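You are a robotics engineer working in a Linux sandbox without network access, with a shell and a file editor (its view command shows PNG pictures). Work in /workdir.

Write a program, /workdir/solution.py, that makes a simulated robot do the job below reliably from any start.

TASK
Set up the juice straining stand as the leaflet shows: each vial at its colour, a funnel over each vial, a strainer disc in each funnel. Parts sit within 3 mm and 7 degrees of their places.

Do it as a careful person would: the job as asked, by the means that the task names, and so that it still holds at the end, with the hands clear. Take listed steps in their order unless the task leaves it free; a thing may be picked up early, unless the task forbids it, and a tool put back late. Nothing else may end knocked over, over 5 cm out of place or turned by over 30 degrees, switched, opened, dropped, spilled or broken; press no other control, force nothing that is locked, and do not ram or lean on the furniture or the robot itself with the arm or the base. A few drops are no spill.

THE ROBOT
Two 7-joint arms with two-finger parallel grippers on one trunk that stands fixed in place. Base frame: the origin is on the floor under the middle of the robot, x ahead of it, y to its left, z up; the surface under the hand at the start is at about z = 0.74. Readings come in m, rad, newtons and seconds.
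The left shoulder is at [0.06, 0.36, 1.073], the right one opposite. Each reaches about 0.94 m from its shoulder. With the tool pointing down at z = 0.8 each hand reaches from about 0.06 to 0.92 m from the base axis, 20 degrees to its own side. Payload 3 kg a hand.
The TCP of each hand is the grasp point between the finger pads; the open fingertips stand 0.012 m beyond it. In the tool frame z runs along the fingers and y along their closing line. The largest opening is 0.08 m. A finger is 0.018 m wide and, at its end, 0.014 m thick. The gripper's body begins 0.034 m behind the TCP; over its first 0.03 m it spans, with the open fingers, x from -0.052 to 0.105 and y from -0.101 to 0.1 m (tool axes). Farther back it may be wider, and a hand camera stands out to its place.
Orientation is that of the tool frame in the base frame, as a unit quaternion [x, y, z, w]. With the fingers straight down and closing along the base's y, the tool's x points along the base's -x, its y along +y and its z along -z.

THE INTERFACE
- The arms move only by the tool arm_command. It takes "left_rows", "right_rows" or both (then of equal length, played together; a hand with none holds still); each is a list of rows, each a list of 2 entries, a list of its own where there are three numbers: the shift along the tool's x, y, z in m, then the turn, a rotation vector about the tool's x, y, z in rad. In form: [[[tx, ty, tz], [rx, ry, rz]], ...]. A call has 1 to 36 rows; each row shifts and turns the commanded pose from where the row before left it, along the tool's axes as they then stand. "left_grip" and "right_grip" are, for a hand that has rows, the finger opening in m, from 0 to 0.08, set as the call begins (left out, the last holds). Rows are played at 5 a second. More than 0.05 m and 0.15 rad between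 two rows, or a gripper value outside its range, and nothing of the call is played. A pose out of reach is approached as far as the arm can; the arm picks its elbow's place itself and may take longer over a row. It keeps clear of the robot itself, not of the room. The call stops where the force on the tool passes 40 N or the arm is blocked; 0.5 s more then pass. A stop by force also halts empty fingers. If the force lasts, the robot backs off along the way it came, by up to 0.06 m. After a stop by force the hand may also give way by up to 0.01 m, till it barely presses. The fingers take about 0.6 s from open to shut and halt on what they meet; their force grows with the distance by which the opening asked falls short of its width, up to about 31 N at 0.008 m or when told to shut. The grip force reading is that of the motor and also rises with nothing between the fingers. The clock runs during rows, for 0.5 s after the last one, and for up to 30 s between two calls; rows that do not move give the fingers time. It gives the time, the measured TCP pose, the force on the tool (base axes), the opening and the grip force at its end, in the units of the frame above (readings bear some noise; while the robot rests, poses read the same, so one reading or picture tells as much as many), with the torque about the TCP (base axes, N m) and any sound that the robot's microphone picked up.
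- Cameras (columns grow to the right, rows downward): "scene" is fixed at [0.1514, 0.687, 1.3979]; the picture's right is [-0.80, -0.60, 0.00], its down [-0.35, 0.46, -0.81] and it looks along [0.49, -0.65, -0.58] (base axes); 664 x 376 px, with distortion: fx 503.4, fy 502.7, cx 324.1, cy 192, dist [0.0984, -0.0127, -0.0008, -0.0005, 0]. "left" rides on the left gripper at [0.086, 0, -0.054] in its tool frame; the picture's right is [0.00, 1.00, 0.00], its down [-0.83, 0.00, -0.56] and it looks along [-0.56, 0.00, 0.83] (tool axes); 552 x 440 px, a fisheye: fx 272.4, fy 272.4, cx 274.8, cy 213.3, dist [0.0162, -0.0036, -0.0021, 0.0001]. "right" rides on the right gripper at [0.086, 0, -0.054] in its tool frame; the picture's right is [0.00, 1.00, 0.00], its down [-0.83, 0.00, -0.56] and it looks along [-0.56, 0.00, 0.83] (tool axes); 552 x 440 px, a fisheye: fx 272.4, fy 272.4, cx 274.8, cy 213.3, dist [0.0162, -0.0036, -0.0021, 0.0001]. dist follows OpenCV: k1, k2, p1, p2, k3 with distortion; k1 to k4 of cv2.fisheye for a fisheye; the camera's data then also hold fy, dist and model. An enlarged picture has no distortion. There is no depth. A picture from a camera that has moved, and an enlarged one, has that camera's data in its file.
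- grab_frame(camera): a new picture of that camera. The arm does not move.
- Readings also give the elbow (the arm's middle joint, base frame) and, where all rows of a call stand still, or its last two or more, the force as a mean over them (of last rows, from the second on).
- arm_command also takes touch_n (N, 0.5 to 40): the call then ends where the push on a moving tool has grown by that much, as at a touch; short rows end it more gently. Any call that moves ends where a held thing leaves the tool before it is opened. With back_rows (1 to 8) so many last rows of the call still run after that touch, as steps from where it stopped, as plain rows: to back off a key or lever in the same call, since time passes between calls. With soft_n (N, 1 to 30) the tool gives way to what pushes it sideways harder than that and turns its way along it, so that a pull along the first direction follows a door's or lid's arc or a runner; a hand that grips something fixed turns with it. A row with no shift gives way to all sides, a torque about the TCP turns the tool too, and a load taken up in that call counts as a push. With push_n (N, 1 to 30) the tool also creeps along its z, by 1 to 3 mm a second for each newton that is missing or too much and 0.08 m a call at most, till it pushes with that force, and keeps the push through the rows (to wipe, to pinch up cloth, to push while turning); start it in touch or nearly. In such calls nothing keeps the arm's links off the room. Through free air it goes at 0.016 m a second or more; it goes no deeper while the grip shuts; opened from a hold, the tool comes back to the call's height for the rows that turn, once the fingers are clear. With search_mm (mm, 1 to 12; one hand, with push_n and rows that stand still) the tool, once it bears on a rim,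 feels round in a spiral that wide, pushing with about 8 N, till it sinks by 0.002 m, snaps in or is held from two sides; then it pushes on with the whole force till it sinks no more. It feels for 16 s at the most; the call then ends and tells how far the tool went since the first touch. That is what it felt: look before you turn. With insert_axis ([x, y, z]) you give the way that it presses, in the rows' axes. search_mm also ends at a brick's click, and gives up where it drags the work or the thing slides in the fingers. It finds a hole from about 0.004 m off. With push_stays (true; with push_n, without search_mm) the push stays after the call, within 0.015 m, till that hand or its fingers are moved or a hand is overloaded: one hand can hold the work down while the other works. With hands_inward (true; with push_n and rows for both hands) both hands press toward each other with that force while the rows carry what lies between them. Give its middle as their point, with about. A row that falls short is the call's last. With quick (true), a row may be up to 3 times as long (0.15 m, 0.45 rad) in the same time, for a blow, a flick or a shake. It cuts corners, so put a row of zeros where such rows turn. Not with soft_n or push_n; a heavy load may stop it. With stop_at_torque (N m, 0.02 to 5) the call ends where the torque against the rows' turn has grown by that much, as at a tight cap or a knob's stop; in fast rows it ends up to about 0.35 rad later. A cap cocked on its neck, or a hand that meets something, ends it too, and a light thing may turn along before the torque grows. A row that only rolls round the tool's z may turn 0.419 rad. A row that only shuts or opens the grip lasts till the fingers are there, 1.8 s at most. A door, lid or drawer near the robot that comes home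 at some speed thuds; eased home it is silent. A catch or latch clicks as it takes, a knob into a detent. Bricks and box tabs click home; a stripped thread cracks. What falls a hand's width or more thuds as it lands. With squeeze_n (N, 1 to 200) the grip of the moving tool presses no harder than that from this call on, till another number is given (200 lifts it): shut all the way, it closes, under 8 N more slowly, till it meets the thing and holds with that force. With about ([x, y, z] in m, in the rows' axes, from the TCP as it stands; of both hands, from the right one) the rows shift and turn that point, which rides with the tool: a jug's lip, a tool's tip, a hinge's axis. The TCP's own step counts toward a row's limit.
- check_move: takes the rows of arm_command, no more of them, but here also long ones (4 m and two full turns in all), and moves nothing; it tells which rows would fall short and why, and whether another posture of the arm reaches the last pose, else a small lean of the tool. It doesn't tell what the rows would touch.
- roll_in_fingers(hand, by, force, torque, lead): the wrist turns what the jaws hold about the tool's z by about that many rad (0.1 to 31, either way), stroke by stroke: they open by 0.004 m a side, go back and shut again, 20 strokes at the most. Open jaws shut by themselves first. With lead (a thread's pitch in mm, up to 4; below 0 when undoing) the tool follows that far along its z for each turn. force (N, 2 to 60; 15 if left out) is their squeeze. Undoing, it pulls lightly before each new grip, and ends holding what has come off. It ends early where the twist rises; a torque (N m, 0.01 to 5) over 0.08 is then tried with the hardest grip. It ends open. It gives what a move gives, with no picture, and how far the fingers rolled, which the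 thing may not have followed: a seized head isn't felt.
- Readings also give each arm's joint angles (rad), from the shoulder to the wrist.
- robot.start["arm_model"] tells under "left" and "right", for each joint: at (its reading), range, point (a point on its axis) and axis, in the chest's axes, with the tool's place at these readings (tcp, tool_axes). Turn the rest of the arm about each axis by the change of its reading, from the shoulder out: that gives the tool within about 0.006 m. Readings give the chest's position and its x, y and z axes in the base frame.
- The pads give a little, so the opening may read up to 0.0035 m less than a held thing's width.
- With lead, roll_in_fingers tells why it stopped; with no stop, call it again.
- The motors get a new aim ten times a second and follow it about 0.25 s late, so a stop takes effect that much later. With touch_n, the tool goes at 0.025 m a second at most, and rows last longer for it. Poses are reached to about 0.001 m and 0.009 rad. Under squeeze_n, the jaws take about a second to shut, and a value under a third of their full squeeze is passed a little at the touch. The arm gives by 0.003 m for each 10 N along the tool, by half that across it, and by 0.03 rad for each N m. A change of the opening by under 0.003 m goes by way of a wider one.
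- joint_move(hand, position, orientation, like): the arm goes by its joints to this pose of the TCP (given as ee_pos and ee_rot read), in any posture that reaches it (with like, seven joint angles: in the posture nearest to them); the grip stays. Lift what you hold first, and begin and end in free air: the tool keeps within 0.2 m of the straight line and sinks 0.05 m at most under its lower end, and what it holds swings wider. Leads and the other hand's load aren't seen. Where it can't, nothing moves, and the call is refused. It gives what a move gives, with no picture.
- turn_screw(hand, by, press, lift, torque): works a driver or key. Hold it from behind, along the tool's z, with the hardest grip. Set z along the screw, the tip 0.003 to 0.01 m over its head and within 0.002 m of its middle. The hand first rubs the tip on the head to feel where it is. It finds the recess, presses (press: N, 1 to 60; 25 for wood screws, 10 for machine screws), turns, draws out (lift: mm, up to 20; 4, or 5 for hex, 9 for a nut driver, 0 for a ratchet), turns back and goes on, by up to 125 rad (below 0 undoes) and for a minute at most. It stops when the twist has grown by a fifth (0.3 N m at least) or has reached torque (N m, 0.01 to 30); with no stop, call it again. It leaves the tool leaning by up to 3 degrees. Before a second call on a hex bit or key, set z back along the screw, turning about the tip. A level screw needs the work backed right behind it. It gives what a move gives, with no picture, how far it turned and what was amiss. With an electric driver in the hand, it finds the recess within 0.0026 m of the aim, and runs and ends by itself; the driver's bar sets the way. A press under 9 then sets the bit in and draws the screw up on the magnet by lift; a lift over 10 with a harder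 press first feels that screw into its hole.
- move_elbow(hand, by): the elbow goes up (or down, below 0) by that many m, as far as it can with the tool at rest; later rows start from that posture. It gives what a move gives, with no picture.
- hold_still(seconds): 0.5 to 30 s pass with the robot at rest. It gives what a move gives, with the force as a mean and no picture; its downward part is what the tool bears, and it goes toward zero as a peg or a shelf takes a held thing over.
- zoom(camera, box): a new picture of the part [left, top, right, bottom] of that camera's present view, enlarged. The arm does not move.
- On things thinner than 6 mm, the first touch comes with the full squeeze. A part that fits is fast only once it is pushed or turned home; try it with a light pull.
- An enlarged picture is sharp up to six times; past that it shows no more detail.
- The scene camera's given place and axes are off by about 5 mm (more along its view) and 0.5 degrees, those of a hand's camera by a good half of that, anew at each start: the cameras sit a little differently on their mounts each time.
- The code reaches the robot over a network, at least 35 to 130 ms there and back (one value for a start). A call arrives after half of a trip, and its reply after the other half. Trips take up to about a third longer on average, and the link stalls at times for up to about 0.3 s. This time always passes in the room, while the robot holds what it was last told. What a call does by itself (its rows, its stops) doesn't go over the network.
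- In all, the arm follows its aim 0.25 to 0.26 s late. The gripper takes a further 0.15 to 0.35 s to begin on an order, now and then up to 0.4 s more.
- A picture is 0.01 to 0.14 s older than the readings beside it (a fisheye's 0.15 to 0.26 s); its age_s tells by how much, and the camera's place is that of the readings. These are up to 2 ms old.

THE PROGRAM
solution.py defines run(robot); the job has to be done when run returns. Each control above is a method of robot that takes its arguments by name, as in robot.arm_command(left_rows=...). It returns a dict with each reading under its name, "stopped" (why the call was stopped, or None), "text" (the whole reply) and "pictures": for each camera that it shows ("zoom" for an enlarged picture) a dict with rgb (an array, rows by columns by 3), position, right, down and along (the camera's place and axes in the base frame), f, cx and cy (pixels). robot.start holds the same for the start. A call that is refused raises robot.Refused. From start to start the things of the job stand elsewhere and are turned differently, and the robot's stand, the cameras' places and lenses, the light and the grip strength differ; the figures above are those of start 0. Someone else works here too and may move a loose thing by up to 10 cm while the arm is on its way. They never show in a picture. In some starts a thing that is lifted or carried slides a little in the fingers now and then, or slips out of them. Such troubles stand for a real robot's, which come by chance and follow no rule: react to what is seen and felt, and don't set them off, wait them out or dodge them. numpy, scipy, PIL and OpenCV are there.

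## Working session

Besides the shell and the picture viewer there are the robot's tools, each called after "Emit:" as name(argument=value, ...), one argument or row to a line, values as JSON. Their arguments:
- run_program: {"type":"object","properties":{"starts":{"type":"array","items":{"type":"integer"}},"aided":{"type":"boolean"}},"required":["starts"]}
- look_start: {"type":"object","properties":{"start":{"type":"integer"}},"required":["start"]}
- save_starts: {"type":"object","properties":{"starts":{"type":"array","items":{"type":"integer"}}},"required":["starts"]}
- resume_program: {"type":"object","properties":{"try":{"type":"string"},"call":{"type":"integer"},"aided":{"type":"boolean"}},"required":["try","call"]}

Start 0 reads:
time_s: 0.0
left_ee_pos: [0.5413, 0.2164, 1.0232]
left_ee_rot: [0.0, 1.0, 0.0, 0.0]
left_wrist_force: [-1.2, 0.2, -0.4]
left_ft_torque: [0.01, 0.0, -0.03]
left_gripper_width: 0.0802
left_finger_force: 0.0
left_joint angles: [0.206, -0.079, 0.082, 2.293, 0.009, 0.927, 0.284]
left_elbow: [0.1144, 0.342, 1.3937]
right_ee_pos: [0.4921, -0.1875, 1.0011]
right_ee_rot: [0.0, 1.0, 0.0, 0.0]
right_wrist_force: [0.5, 0.0, -0.6]
right_ft_torque: [0.0, 0.02, 0.02]
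right_gripper_width: 0.0799
right_finger_force: 0.1
right_joint angles: [0.274, -0.154, 0.105, 2.44, 0.021, 0.855, 0.365]
right_elbow: [0.0896, -0.3433, 1.3979]
chest position: [0.0002, -0.0001, 1.073]
chest axes: [[1.0, 0.0, 0.0], [0.0, 1.0, 0.0], [0.0, 0.0, 1.0]]
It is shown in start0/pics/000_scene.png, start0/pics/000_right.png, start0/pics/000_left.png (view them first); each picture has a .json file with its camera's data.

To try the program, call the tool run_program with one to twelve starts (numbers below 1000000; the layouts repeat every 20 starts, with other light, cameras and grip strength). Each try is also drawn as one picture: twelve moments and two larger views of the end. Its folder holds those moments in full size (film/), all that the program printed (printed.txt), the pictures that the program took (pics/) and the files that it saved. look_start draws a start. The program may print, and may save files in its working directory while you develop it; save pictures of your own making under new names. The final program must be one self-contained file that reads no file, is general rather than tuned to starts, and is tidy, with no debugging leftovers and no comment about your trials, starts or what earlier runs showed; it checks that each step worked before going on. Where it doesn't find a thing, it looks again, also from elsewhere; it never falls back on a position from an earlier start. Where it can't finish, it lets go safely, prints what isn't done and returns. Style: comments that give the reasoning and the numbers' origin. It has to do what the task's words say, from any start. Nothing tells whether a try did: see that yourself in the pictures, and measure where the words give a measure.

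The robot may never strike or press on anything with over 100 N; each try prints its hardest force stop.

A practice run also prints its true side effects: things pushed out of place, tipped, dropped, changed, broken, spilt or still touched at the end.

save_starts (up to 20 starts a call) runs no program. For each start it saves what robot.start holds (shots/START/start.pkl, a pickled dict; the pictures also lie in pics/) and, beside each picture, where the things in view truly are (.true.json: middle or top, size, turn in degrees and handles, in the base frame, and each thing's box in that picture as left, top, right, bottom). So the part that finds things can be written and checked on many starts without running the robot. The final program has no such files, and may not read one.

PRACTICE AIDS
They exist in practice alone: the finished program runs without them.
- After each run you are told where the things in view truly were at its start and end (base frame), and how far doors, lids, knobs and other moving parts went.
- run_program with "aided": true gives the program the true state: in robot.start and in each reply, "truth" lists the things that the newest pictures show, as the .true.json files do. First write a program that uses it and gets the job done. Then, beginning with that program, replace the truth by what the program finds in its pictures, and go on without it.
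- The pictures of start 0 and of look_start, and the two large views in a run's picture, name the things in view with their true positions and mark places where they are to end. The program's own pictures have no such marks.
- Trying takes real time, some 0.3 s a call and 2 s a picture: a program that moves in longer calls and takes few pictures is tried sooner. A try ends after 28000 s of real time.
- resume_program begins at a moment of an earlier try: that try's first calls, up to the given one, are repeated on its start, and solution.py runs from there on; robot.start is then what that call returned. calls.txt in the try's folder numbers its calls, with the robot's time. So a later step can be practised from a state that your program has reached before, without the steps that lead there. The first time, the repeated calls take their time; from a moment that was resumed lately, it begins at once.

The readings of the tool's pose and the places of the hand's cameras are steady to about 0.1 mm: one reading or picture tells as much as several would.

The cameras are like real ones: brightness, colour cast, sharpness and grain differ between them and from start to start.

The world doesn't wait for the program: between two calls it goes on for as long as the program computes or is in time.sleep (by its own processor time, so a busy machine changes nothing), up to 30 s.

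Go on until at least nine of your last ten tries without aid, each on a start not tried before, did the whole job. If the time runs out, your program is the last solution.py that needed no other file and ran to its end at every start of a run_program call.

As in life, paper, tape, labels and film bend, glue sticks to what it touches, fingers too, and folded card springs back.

```bash
cd /workdir; ls -laR . | head -50; cat start0/pics/*.json; nproc; python3 -c "import cv2, scipy, numpy; print(cv2.__version__, scipy.__version__, numpy.__version__)"; pip list 2>/dev/null
```

```text
.:
total 16
drwxr-xr-x  4 agent agent 4096 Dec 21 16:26 .
drwxr-xr-x 22 root  root  4096 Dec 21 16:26 ..
drwxr-xr-x  2 agent agent 4096 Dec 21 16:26 pics
drwxr-xr-x  3 agent agent 4096 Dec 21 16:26 start0

./pics:
total 8
drwxr-xr-x 2 agent agent 4096 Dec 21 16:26 .
drwxr-xr-x 4 agent agent 4096 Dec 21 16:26 ..

./start0:
total 12
drwxr-xr-x 3 agent agent 4096 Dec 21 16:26 .
drwxr-xr-x 4 agent agent 4096 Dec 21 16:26 ..
drwxr-xr-x 2 agent agent 4096 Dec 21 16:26 pics

./start0/pics:
total 928
drwxr-xr-x 2 agent agent   4096 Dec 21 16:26 .
drwxr-xr-x 3 agent agent   4096 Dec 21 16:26 ..
-rw-r--r-- 1 agent agent    270 Jan  1  1970 000_left.json
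-rw-r--r-- 1 agent agent 301307 Jan  1  1970 000_left.png
-rw-r--r-- 1 agent agent    275 Jan  1  1970 000_right.json
-rw-r--r-- 1 agent agent 295489 Jan  1  1970 000_right.png
-rw-r--r-- 1 agent agent    277 Jan  1  1970 000_scene.json
-rw-r--r-- 1 agent agent 325853 Jan  1  1970 000_scene.png
{"position": [0.4544, 0.2167, 1.0778], "right": [0.0001, 1.0, -0.0004], "down": [0.8265, 0.0, 0.5629], "along": [0.5629, -0.0004, -0.8265], "f": 272.4, "cx": 274.8, "cy": 213.3, "fy": 272.4, "dist": [0.0162, -0.0036, -0.0021, 0.0001], "model": "fisheye", "age_s": 0.234}{"position": [0.4061, -0.1869, 1.0555], "right": [0.0003, 1.0, -0.0004], "down": [0.8268, -0.0001, 0.5625], "along": [0.5625, -0.0005, -0.8268], "f": 272.4, "cx": 274.8, "cy": 213.3, "fy": 272.4, "dist": [0.0162, -0.0036, -0.0021, 0.0001], "model": "fisheye", "age_s": 0.235}{"position": [0.1514, 0.687, 1.3979], "right": [-0.7976, -0.6032, 0.0], "down": [-0.3504, 0.4634, -0.8139], "along": [0.491, -0.6492, -0.5809], "f": 503.4, "cx": 324.1, "cy": 192.0, "fy": 502.7, "dist": [0.0984, -0.0127, -0.0008, -0.0005, 0], "model": "radial", "age_s": 0.101}2
4.12.0 1.16.1 2.3.5
```

View /workdir/start0/pics/000_scene.png

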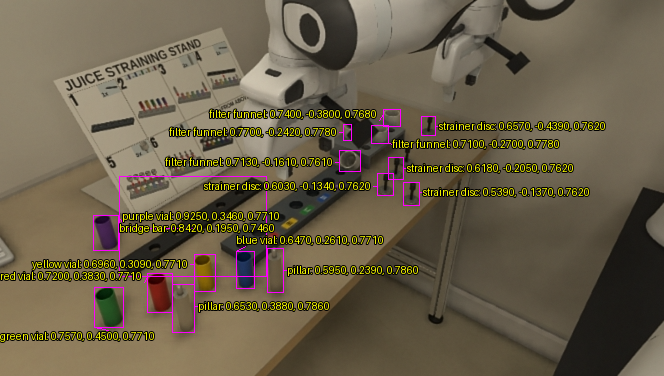

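View /workdir/start0/pics/000_right.png

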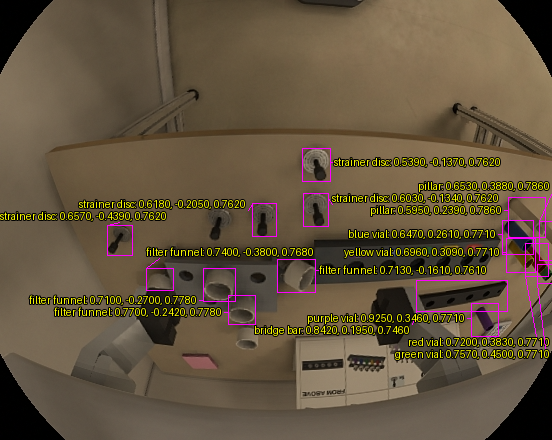

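View /workdir/start0/pics/000_left.png

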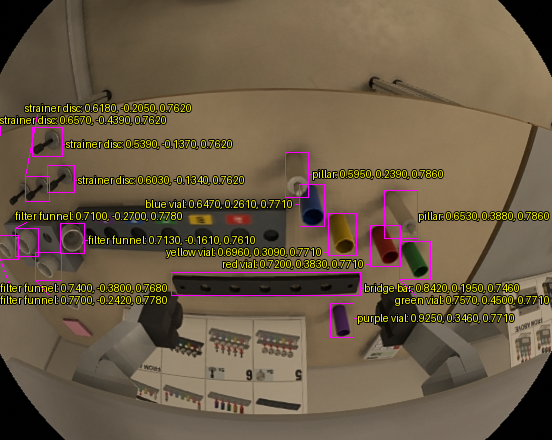

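Emit:
save_starts(
  starts=[0,1,2,3,4,5,6,7,8,9,10,11,12,13,14,15,16,17,18,19],
)

```text
shots/0: start.pkl, pics/000_scene.true.json, pics/000_right.true.json, pics/000_left.true.json
shots/1: start.pkl, pics/000_scene.true.json, pics/000_right.true.json, pics/000_left.true.json
shots/2: start.pkl, pics/000_scene.true.json, pics/000_right.true.json, pics/000_left.true.json
shots/3: start.pkl, pics/000_scene.true.json, pics/000_right.true.json, pics/000_left.true.json
shots/4: start.pkl, pics/000_scene.true.json, pics/000_right.true.json, pics/000_left.true.json
shots/5: start.pkl, pics/000_scene.true.json, pics/000_right.true.json, pics/000_left.true.json
shots/6: start.pkl, pics/000_scene.true.json, pics/000_right.true.json, pics/000_left.true.json
shots/7: start.pkl, pics/000_scene.true.json, pics/000_right.true.json, pics/000_left.true.json
shots/8: start.pkl, pics/000_scene.true.json, pics/000_right.true.json, pics/000_left.true.json
shots/9: start.pkl, pics/000_scene.true.json, pics/000_right.true.json, pics/000_left.true.json
shots/10: start.pkl, pics/000_scene.true.json, pics/000_right.true.json, pics/000_left.true.json
shots/11: start.pkl, pics/000_scene.true.json, pics/000_right.true.json, pics/000_left.true.json
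shots/12: start.pkl, pics/000_scene.true.json, pics/000_right.true.json, pics/000_left.true.json
shots/13: start.pkl, pics/000_scene.true.json, pics/000_right.true.json, pics/000_left.true.json
shots/14: start.pkl, pics/000_scene.true.json, pics/000_right.true.json, pics/000_left.true.json
shots/15: start.pkl, pics/000_scene.true.json, pics/000_right.true.json, pics/000_left.true.json
shots/16: start.pkl, pics/000_scene.true.json, pics/000_right.true.json, pics/000_left.true.json
shots/17: start.pkl, pics/000_scene.true.json, pics/000_right.true.json, pics/000_left.true.json
shots/18: start.pkl, pics/000_scene.true.json, pics/000_right.true.json, pics/000_left.true.json
shots/19: start.pkl, pics/000_scene.true.json, pics/000_right.true.json, pics/000_left.true.json
```

```bash
cd /workdir; ls -R shots/0; for c in scene left right; do cat shots/0/pics/000_$c.true.json; echo; done; python3 -c "
import pickle
d=pickle.load(open('shots/0/start.pkl','rb'))
for k,v in d.items():
    if k=='pictures':
        for c,p in v.items(): print(c,{a:(b if a!='rgb' else b.shape) for a,b in p.items()})
    else: print(k,':',v)
"
```

```text
shots/0:
pics
start.pkl

shots/0/pics:
000_left.json
000_left.png
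000_left.true.json
000_right.json
000_right.png
000_right.true.json
000_scene.json
000_scene.png
000_scene.true.json
{"time_s": 0.0, "things": [{"name": "pillar", "centre": [0.595, 0.239, 0.786], "size": [0.022, 0.022, 0.093], "yaw": -103.0, "tilt": 0, "foot_top_z": [0.74, 0.833], "box": [267, 248, 283, 292]}, {"name": "pillar", "centre": [0.653, 0.388, 0.786], "size": [0.022, 0.022, 0.093], "yaw": -118.0, "tilt": 0, "foot_top_z": [0.74, 0.833], "box": [172, 284, 194, 332]}, {"name": "bridge bar", "centre": [0.842, 0.195, 0.746], "size": [0.348, 0.044, 0.012], "yaw": -89.0, "tilt": 0, "foot_top_z": [0.74, 0.752], "box": [119, 176, 266, 276]}, {"name": "red vial", "centre": [0.72, 0.383, 0.771], "size": [0.028, 0.027, 0.062], "yaw": -176.0, "tilt": 0, "foot_top_z": [0.74, 0.802], "box": [147, 273, 172, 312]}, {"name": "filter funnel", "centre": [0.713, -0.161, 0.761], "size": [0.043, 0.042, 0.056], "yaw": 13.0, "tilt": 48, "foot_top_z": [0.723, 0.799], "box": [339, 150, 360, 171]}, {"name": "strainer disc", "centre": [0.603, -0.134, 0.762], "size": [0.034, 0.033, 0.045], "yaw": -91.0, "tilt": 0, "foot_top_z": [0.74, 0.785], "box": [377, 173, 393, 195]}, {"name": "yellow vial", "centre": [0.696, 0.309, 0.771], "size": [0.028, 0.027, 0.062], "yaw": -106.0, "tilt": 0, "foot_top_z": [0.74, 0.802], "box": [194, 254, 215, 291]}, {"name": "filter funnel", "centre": [0.71, -0.27, 0.778], "size": [0.043, 0.042, 0.056], "yaw": -90.0, "tilt": 0, "foot_top_z": [0.75, 0.806], "box": [371, 125, 388, 143]}, {"name": "strainer disc", "centre": [0.539, -0.137, 0.762], "size": [0.034, 0.033, 0.045], "yaw": -89.0, "tilt": 0, "foot_top_z": [0.74, 0.785], "box": [403, 182, 419, 205]}, {"name": "green vial", "centre": [0.757, 0.45, 0.771], "size": [0.028, 0.027, 0.062], "yaw": -66.0, "tilt": 0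, "foot_top_z": [0.74, 0.802], "box": [94, 287, 123, 327]}, {"name": "filter funnel", "centre": [0.74, -0.38, 0.768], "size": [0.043, 0.042, 0.056], "yaw": 29.0, "tilt": 0, "foot_top_z": [0.74, 0.796], "box": [383, 109, 400, 126]}, {"name": "strainer disc", "centre": [0.657, -0.439, 0.762], "size": [0.034, 0.033, 0.045], "yaw": -2.0, "tilt": 0, "foot_top_z": [0.74, 0.785], "box": [421, 116, 435, 135]}, {"name": "blue vial", "centre": [0.647, 0.261, 0.771], "size": [0.028, 0.027, 0.062], "yaw": -93.0, "tilt": 0, "foot_top_z": [0.74, 0.802], "box": [236, 251, 254, 288]}, {"name": "filter funnel", "centre": [0.77, -0.242, 0.778], "size": [0.043, 0.042, 0.056], "yaw": -90.0, "tilt": 0, "foot_top_z": [0.75, 0.806], "box": [343, 124, 351, 140]}, {"name": "strainer disc", "centre": [0.618, -0.205, 0.762], "size": [0.034, 0.033, 0.045], "yaw": -41.0, "tilt": 0, "foot_top_z": [0.74, 0.785], "box": [388, 157, 403, 179]}, {"name": "purple vial", "centre": [0.925, 0.346, 0.771], "size": [0.028, 0.027, 0.062], "yaw": 89.0, "tilt": 0, "foot_top_z": [0.74, 0.802], "box": [93, 215, 118, 250]}]}
{"time_s": 0.0, "things": [{"name": "pillar", "centre": [0.595, 0.239, 0.786], "size": [0.022, 0.022, 0.093], "yaw": -103.0, "tilt": 0, "foot_top_z": [0.74, 0.833], "box": [285, 152, 308, 197]}, {"name": "pillar", "centre": [0.653, 0.388, 0.786], "size": [0.022, 0.022, 0.093], "yaw": -118.0, "tilt": 0, "foot_top_z": [0.74, 0.833], "box": [384, 190, 417, 238]}, {"name": "bridge bar", "centre": [0.842, 0.195, 0.746], "size": [0.348, 0.044, 0.012], "yaw": -89.0, "tilt": 0, "foot_top_z": [0.74, 0.752], "box": [171, 272, 360, 295]}, {"name": "red vial", "centre": [0.72, 0.383, 0.771], "size": [0.028, 0.027, 0.062], "yaw": -176.0, "tilt": 0, "foot_top_z": [0.74, 0.802], "box": [370, 225, 400, 266]}, {"name":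 "filter funnel", "centre": [0.713, -0.161, 0.761], "size": [0.043, 0.042, 0.056], "yaw": 13.0, "tilt": 48, "foot_top_z": [0.723, 0.799], "box": [60, 223, 84, 253]}, {"name": "strainer disc", "centre": [0.603, -0.134, 0.762], "size": [0.034, 0.033, 0.045], "yaw": -91.0, "tilt": 0, "foot_top_z": [0.74, 0.785], "box": [47, 165, 74, 192]}, {"name": "yellow vial", "centre": [0.696, 0.309, 0.771], "size": [0.028, 0.027, 0.062], "yaw": -106.0, "tilt": 0, "foot_top_z": [0.74, 0.802], "box": [328, 213, 356, 255]}, {"name": "filter funnel", "centre": [0.71, -0.27, 0.778], "size": [0.043, 0.042, 0.056], "yaw": -90.0, "tilt": 0, "foot_top_z": [0.75, 0.806], "box": [15, 228, 38, 256]}, {"name": "strainer disc", "centre": [0.539, -0.137, 0.762], "size": [0.034, 0.033, 0.045], "yaw": -89.0, "tilt": 0, "foot_top_z": [0.74, 0.785], "box": [32, 127, 62, 156]}, {"name": "green vial", "centre": [0.757, 0.45, 0.771], "size": [0.028, 0.027, 0.062], "yaw": -66.0, "tilt": 0, "foot_top_z": [0.74, 0.802], "box": [399, 241, 430, 279]}, {"name": "filter funnel", "centre": [0.74, -0.38, 0.768], "size": [0.043, 0.042, 0.056], "yaw": 29.0, "tilt": 0, "foot_top_z": [0.74, 0.796], "box": [-2, 235, 18, 259]}, {"name": "strainer disc", "centre": [0.657, -0.439, 0.762], "size": [0.034, 0.033, 0.045], "yaw": -2.0, "tilt": 0, "foot_top_z": [0.74, 0.785], "box": [-22, 199, -4, 219]}, {"name": "blue vial", "centre": [0.647, 0.261, 0.771], "size": [0.028, 0.027, 0.062], "yaw": -93.0, "tilt": 0, "foot_top_z": [0.74, 0.802], "box": [299, 184, 324, 226]}, {"name": "filter funnel", "centre": [0.77, -0.242, 0.778], "size": [0.043, 0.042, 0.056], "yaw": -90.0, "tilt": 0, "foot_top_z": [0.75, 0.806], "box": [35, 252, 61, 280]}, {"name": "strainer disc", "centre": [0.618, -0.205, 0.762], "size": [0.034, 0.033, 0.045],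 "yaw": -41.0, "tilt": 0, "foot_top_z": [0.74, 0.785], "box": [25, 176, 49, 201]}, {"name": "purple vial", "centre": [0.925, 0.346, 0.771], "size": [0.028, 0.027, 0.062], "yaw": 89.0, "tilt": 0, "foot_top_z": [0.74, 0.802], "box": [330, 303, 353, 337]}]}
{"time_s": 0.0, "things": [{"name": "pillar", "centre": [0.595, 0.239, 0.786], "size": [0.022, 0.022, 0.093], "yaw": -103.0, "tilt": 0, "foot_top_z": [0.74, 0.833], "box": [508, 197, 545, 237]}, {"name": "pillar", "centre": [0.653, 0.388, 0.786], "size": [0.022, 0.022, 0.093], "yaw": -118.0, "tilt": 0, "foot_top_z": [0.74, 0.833], "box": [539, 221, 569, 260]}, {"name": "bridge bar", "centre": [0.842, 0.195, 0.746], "size": [0.348, 0.044, 0.012], "yaw": -89.0, "tilt": 0, "foot_top_z": [0.74, 0.752], "box": [416, 280, 507, 311]}, {"name": "red vial", "centre": [0.72, 0.383, 0.771], "size": [0.028, 0.027, 0.062], "yaw": -176.0, "tilt": 0, "foot_top_z": [0.74, 0.802], "box": [525, 243, 548, 276]}, {"name": "filter funnel", "centre": [0.713, -0.161, 0.761], "size": [0.043, 0.042, 0.056], "yaw": 13.0, "tilt": 48, "foot_top_z": [0.723, 0.799], "box": [277, 259, 315, 292]}, {"name": "strainer disc", "centre": [0.603, -0.134, 0.762], "size": [0.034, 0.033, 0.045], "yaw": -91.0, "tilt": 0, "foot_top_z": [0.74, 0.785], "box": [303, 193, 328, 226]}, {"name": "yellow vial", "centre": [0.696, 0.309, 0.771], "size": [0.028, 0.027, 0.062], "yaw": -106.0, "tilt": 0, "foot_top_z": [0.74, 0.802], "box": [506, 238, 535, 272]}, {"name": "filter funnel", "centre": [0.71, -0.27, 0.778], "size": [0.043, 0.042, 0.056], "yaw": -90.0, "tilt": 0, "foot_top_z": [0.75, 0.806], "box": [203, 268, 235, 301]}, {"name": "strainer disc", "centre": [0.539, -0.137, 0.762], "size": [0.034, 0.033, 0.045], "yaw": -89.0, "tilt": 0, "foot_top_z": [0.74, 0.785], "box":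 [302, 148, 330, 181]}, {"name": "green vial", "centre": [0.757, 0.45, 0.771], "size": [0.028, 0.027, 0.062], "yaw": -66.0, "tilt": 0, "foot_top_z": [0.74, 0.802], "box": [537, 264, 553, 283]}, {"name": "filter funnel", "centre": [0.74, -0.38, 0.768], "size": [0.043, 0.042, 0.056], "yaw": 29.0, "tilt": 0, "foot_top_z": [0.74, 0.796], "box": [146, 268, 173, 290]}, {"name": "strainer disc", "centre": [0.657, -0.439, 0.762], "size": [0.034, 0.033, 0.045], "yaw": -2.0, "tilt": 0, "foot_top_z": [0.74, 0.785], "box": [107, 225, 132, 255]}, {"name": "blue vial", "centre": [0.647, 0.261, 0.771], "size": [0.028, 0.027, 0.062], "yaw": -93.0, "tilt": 0, "foot_top_z": [0.74, 0.802], "box": [502, 220, 533, 254]}, {"name": "filter funnel", "centre": [0.77, -0.242, 0.778], "size": [0.043, 0.042, 0.056], "yaw": -90.0, "tilt": 0, "foot_top_z": [0.75, 0.806], "box": [228, 295, 255, 324]}, {"name": "strainer disc", "centre": [0.618, -0.205, 0.762], "size": [0.034, 0.033, 0.045], "yaw": -41.0, "tilt": 0, "foot_top_z": [0.74, 0.785], "box": [252, 203, 276, 236]}, {"name": "purple vial", "centre": [0.925, 0.346, 0.771], "size": [0.028, 0.027, 0.062], "yaw": 89.0, "tilt": 0, "foot_top_z": [0.74, 0.802], "box": [471, 303, 498, 336]}]}
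stopped : None
text : time_s: 0.0
left_ee_pos: [0.5413, 0.2164, 1.0232]
left_ee_rot: [0.0, 1.0, 0.0, 0.0]
left_wrist_force: [-1.2, 0.2, -0.4]
left_ft_torque: [0.01, 0.0, -0.03]
left_gripper_width: 0.0802
left_finger_force: 0.0
left_joint angles: [0.206, -0.079, 0.082, 2.293, 0.009, 0.927, 0.284]
left_elbow: [0.1144, 0.342, 1.3937]
right_ee_pos: [0.4921, -0.1875, 1.0011]
right_ee_rot: [0.0, 1.0, 0.0, 0.0]
right_wrist_force: [0.5, 0.0, -0.6]
right_ft_torque: [0.0, 0.02, 0.02]
right_gripper_width: 0.0799
right_finger_force: 0.1
right_joint angles: [0.274, -0.154, 0.105, 2.44, 0.021, 0.855, 0.365]
right_elbow: [0.0896, -0.3433, 1.3979]
chest position: [0.0002, -0.0001, 1.073]
chest axes: [[1.0, 0.0, 0.0], [0.0, 1.0, 0.0], [0.0, 0.0, 1.0]]
time_s : 0.0
left_ee_pos : [0.5413, 0.2164, 1.0232]
left_ee_rot : [0.0, 1.0, 0.0, 0.0]
left_wrist_force : [-1.2, 0.2, -0.4]
left_ft_torque : [0.01, 0.0, -0.03]
left_gripper_width : 0.0802
left_finger_force : 0.0
left_joint angles : [0.206, -0.079, 0.082, 2.293, 0.009, 0.927, 0.284]
left_elbow : [0.1144, 0.342, 1.3937]
right_ee_pos : [0.4921, -0.1875, 1.0011]
right_ee_rot : [0.0, 1.0, 0.0, 0.0]
right_wrist_force : [0.5, 0.0, -0.6]
right_ft_torque : [0.0, 0.02, 0.02]
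right_gripper_width : 0.0799
right_finger_force : 0.1
right_joint angles : [0.274, -0.154, 0.105, 2.44, 0.021, 0.855, 0.365]
right_elbow : [0.0896, -0.3433, 1.3979]
chest position : [0.0002, -0.0001, 1.073]
chest axes : [[1.0, 0.0, 0.0], [0.0, 1.0, 0.0], [0.0, 0.0, 1.0]]
scene {'position': array([0.1514, 0.687 , 1.3979]), 'right': array([-0.7976, -0.6032,  0.    ]), 'down': array([-0.3504,  0.4634, -0.8139]), 'along': array([ 0.491 , -0.6492, -0.5809]), 'f': 503.4, 'cx': 324.1, 'cy': 192.0, 'fy': 502.7, 'dist': array([ 0.0984, -0.0127, -0.0008, -0.0005,  0.    ]), 'model': 'radial', 'age_s': 0.101, 'rgb': (376, 664, 3)}
right {'position': array([ 0.4061, -0.1869,  1.0555]), 'right': array([ 3.e-04,  1.e+00, -4.e-04]), 'down': array([ 8.268e-01, -1.000e-04,  5.625e-01]), 'along': array([ 5.625e-01, -5.000e-04, -8.268e-01]), 'f': 272.4, 'cx': 274.8, 'cy': 213.3, 'fy': 272.4, 'dist': array([ 0.0162, -0.0036, -0.0021,  0.0001]), 'model': 'fisheye', 'age_s': 0.235, 'rgb': (440, 552, 3)}
left {'position': array([0.4544, 0.2167, 1.0778]), 'right': array([ 1.e-04,  1.e+00, -4.e-04]), 'down': array([0.8265, 0.    , 0.5629]), 'along': array([ 5.629e-01, -4.000e-04, -8.265e-01]), 'f': 272.4, 'cx': 274.8, 'cy': 213.3, 'fy': 272.4, 'dist': array([ 0.0162, -0.0036, -0.0021,  0.0001]), 'model': 'fisheye', 'age_s': 0.234, 'rgb': (440, 552, 3)}
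arm_model : {'left': {'at': [0.2063, -0.07889, 0.0829, 2.29266, 0.0082, 0.92747, 0.28379], 'range': [[-2.86234, 2.86234], [-1.72788, 1.72788], [-2.86234, 2.86234], [0.10472, 3.03687], [-2.86234, 2.86234], [-0.57596, 3.12414], [-3.64774, 2.07694]], 'point': [[0.06, 0.36, 0.0], [0.06, 0.36, 0.0], [0.0356, 0.3651, 0.315], [0.1144, 0.3416, 0.3215], [0.4567, 0.241, 0.1572], [0.4567, 0.241, 0.1572], [0.5412, 0.2164, 0.0502]], 'axis': [[0.0, 0.0, -1.0], [0.2048, 0.9788, 0.0], [0.0772, -0.0161, -0.9969], [0.2848, 0.9586, 0.0065], [-0.7681, 0.2242, 0.5998], [0.2801, 0.96, -0.0001], [0.0, 0.0001, 1.0]], 'slides': [False, False, False, False, False, False, False], 'tcp': [0.5412, 0.2164, -0.0498], 'tool_axes': [[-1.0, 0.0, 0.0], [0.0, 1.0, -0.0001], [0.0, -0.0001, -1.0]]}, 'right': {'at': [0.27454, -0.15376, 0.10455, 2.43927, 0.02112, 0.85539, 0.3639], 'range': [[-2.86234, 2.86234], [-1.72788, 1.72788], [-2.86234, 2.86234], [0.10472, 3.03687], [-2.86234, 2.86234], [-0.57596, 3.12414], [-3.64774, 2.07694]], 'point': [[0.06, -0.36, 0.0], [0.06, -0.36, 0.0], [0.0134, -0.3731, 0.3123], [0.0891, -0.3429, 0.3248], [0.4099, -0.2188, 0.1352], [0.4099, -0.2188, 0.1352], [0.4921, -0.1875, 0.0282]], 'axis': [[0.0, 0.0, 1.0], [-0.2711, 0.9625, 0.0], [-0.1474, -0.0415, 0.9882], [-0.3689, 0.9293, -0.016], [0.7053, 0.2687, -0.656], [-0.356, 0.9345, 0.0], [-0.0001, 0.0, -1.0]], 'slides': [False, False, False, False, False, False, False], 'tcp': [0.4921, -0.1875, -0.0718], 'tool_axes': [[-1.0, 0.0, 0.0001], [0.0, 1.0, 0.0], [-0.0001, 0.0, -1.0]]}}
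```

Emit:
look_start(
  start=1,
)

```text
time_s: 0.0
left_ee_pos: [0.5099, 0.1729, 1.0517]
left_ee_rot: [0.0, 1.0, 0.0, 0.0]
left_wrist_force: [0.4, -0.9, 0.0]
left_ft_torque: [-0.01, -0.03, -0.01]
left_gripper_width: 0.08
left_finger_force: 0.0
left_joint angles: [0.298, -0.157, 0.094, 2.302, 0.017, 0.997, 0.38]
left_elbow: [0.0872, 0.3424, 1.3991]
right_ee_pos: [0.5561, -0.3429, 1.0612]
right_ee_rot: [0.0, 1.0, 0.0, 0.0]
right_wrist_force: [0.1, -0.4, -0.1]
right_ft_torque: [0.0, -0.03, -0.03]
right_gripper_width: 0.0799
right_finger_force: 0.1
right_joint angles: [0.031, -0.14, 0.003, 2.258, 0.0, 1.025, 0.035]
right_elbow: [0.0961, -0.3571, 1.3969]
chest position: [0.0, -0.0001, 1.0731]
chest axes: [[1.0, 0.0, 0.0], [0.0, 1.0, 0.0], [0.0, 0.0, 1.0]]
pictures: runs/002_start1/pics/000_scene.png, runs/002_start1/pics/000_right.png, runs/002_start1/pics/000_left.png
```

```bash
cd /workdir; mkdir -p view; python3 -c "
import pickle, numpy as np, cv2
for g in range(4):
    ims=[]
    for s in range(g*5,g*5+5):
        d=pickle.load(open(f'shots/{s}/start.pkl','rb'))
        p=d['pictures']
        sc=np.zeros((440,664,3),np.uint8); sc[:376]=p['scene']['rgb']
        ims.append(np.hstack([sc,p['right']['rgb'],p['left']['rgb']]))
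    cv2.imwrite(f'view/all{g}.png',np.vstack(ims)[:,:,::-1])
d=pickle.load(open(f'shots/0/start.pkl','rb'))
for c in ['scene','left','right']:
    cv2.imwrite(f'view/s0_{c}.png',cv2.resize(d['pictures'][c]['rgb'][:,:,::-1],None,fx=2.5,fy=2.5,interpolation=cv2.INTER_CUBIC))
"
```

```text
(no output)
```

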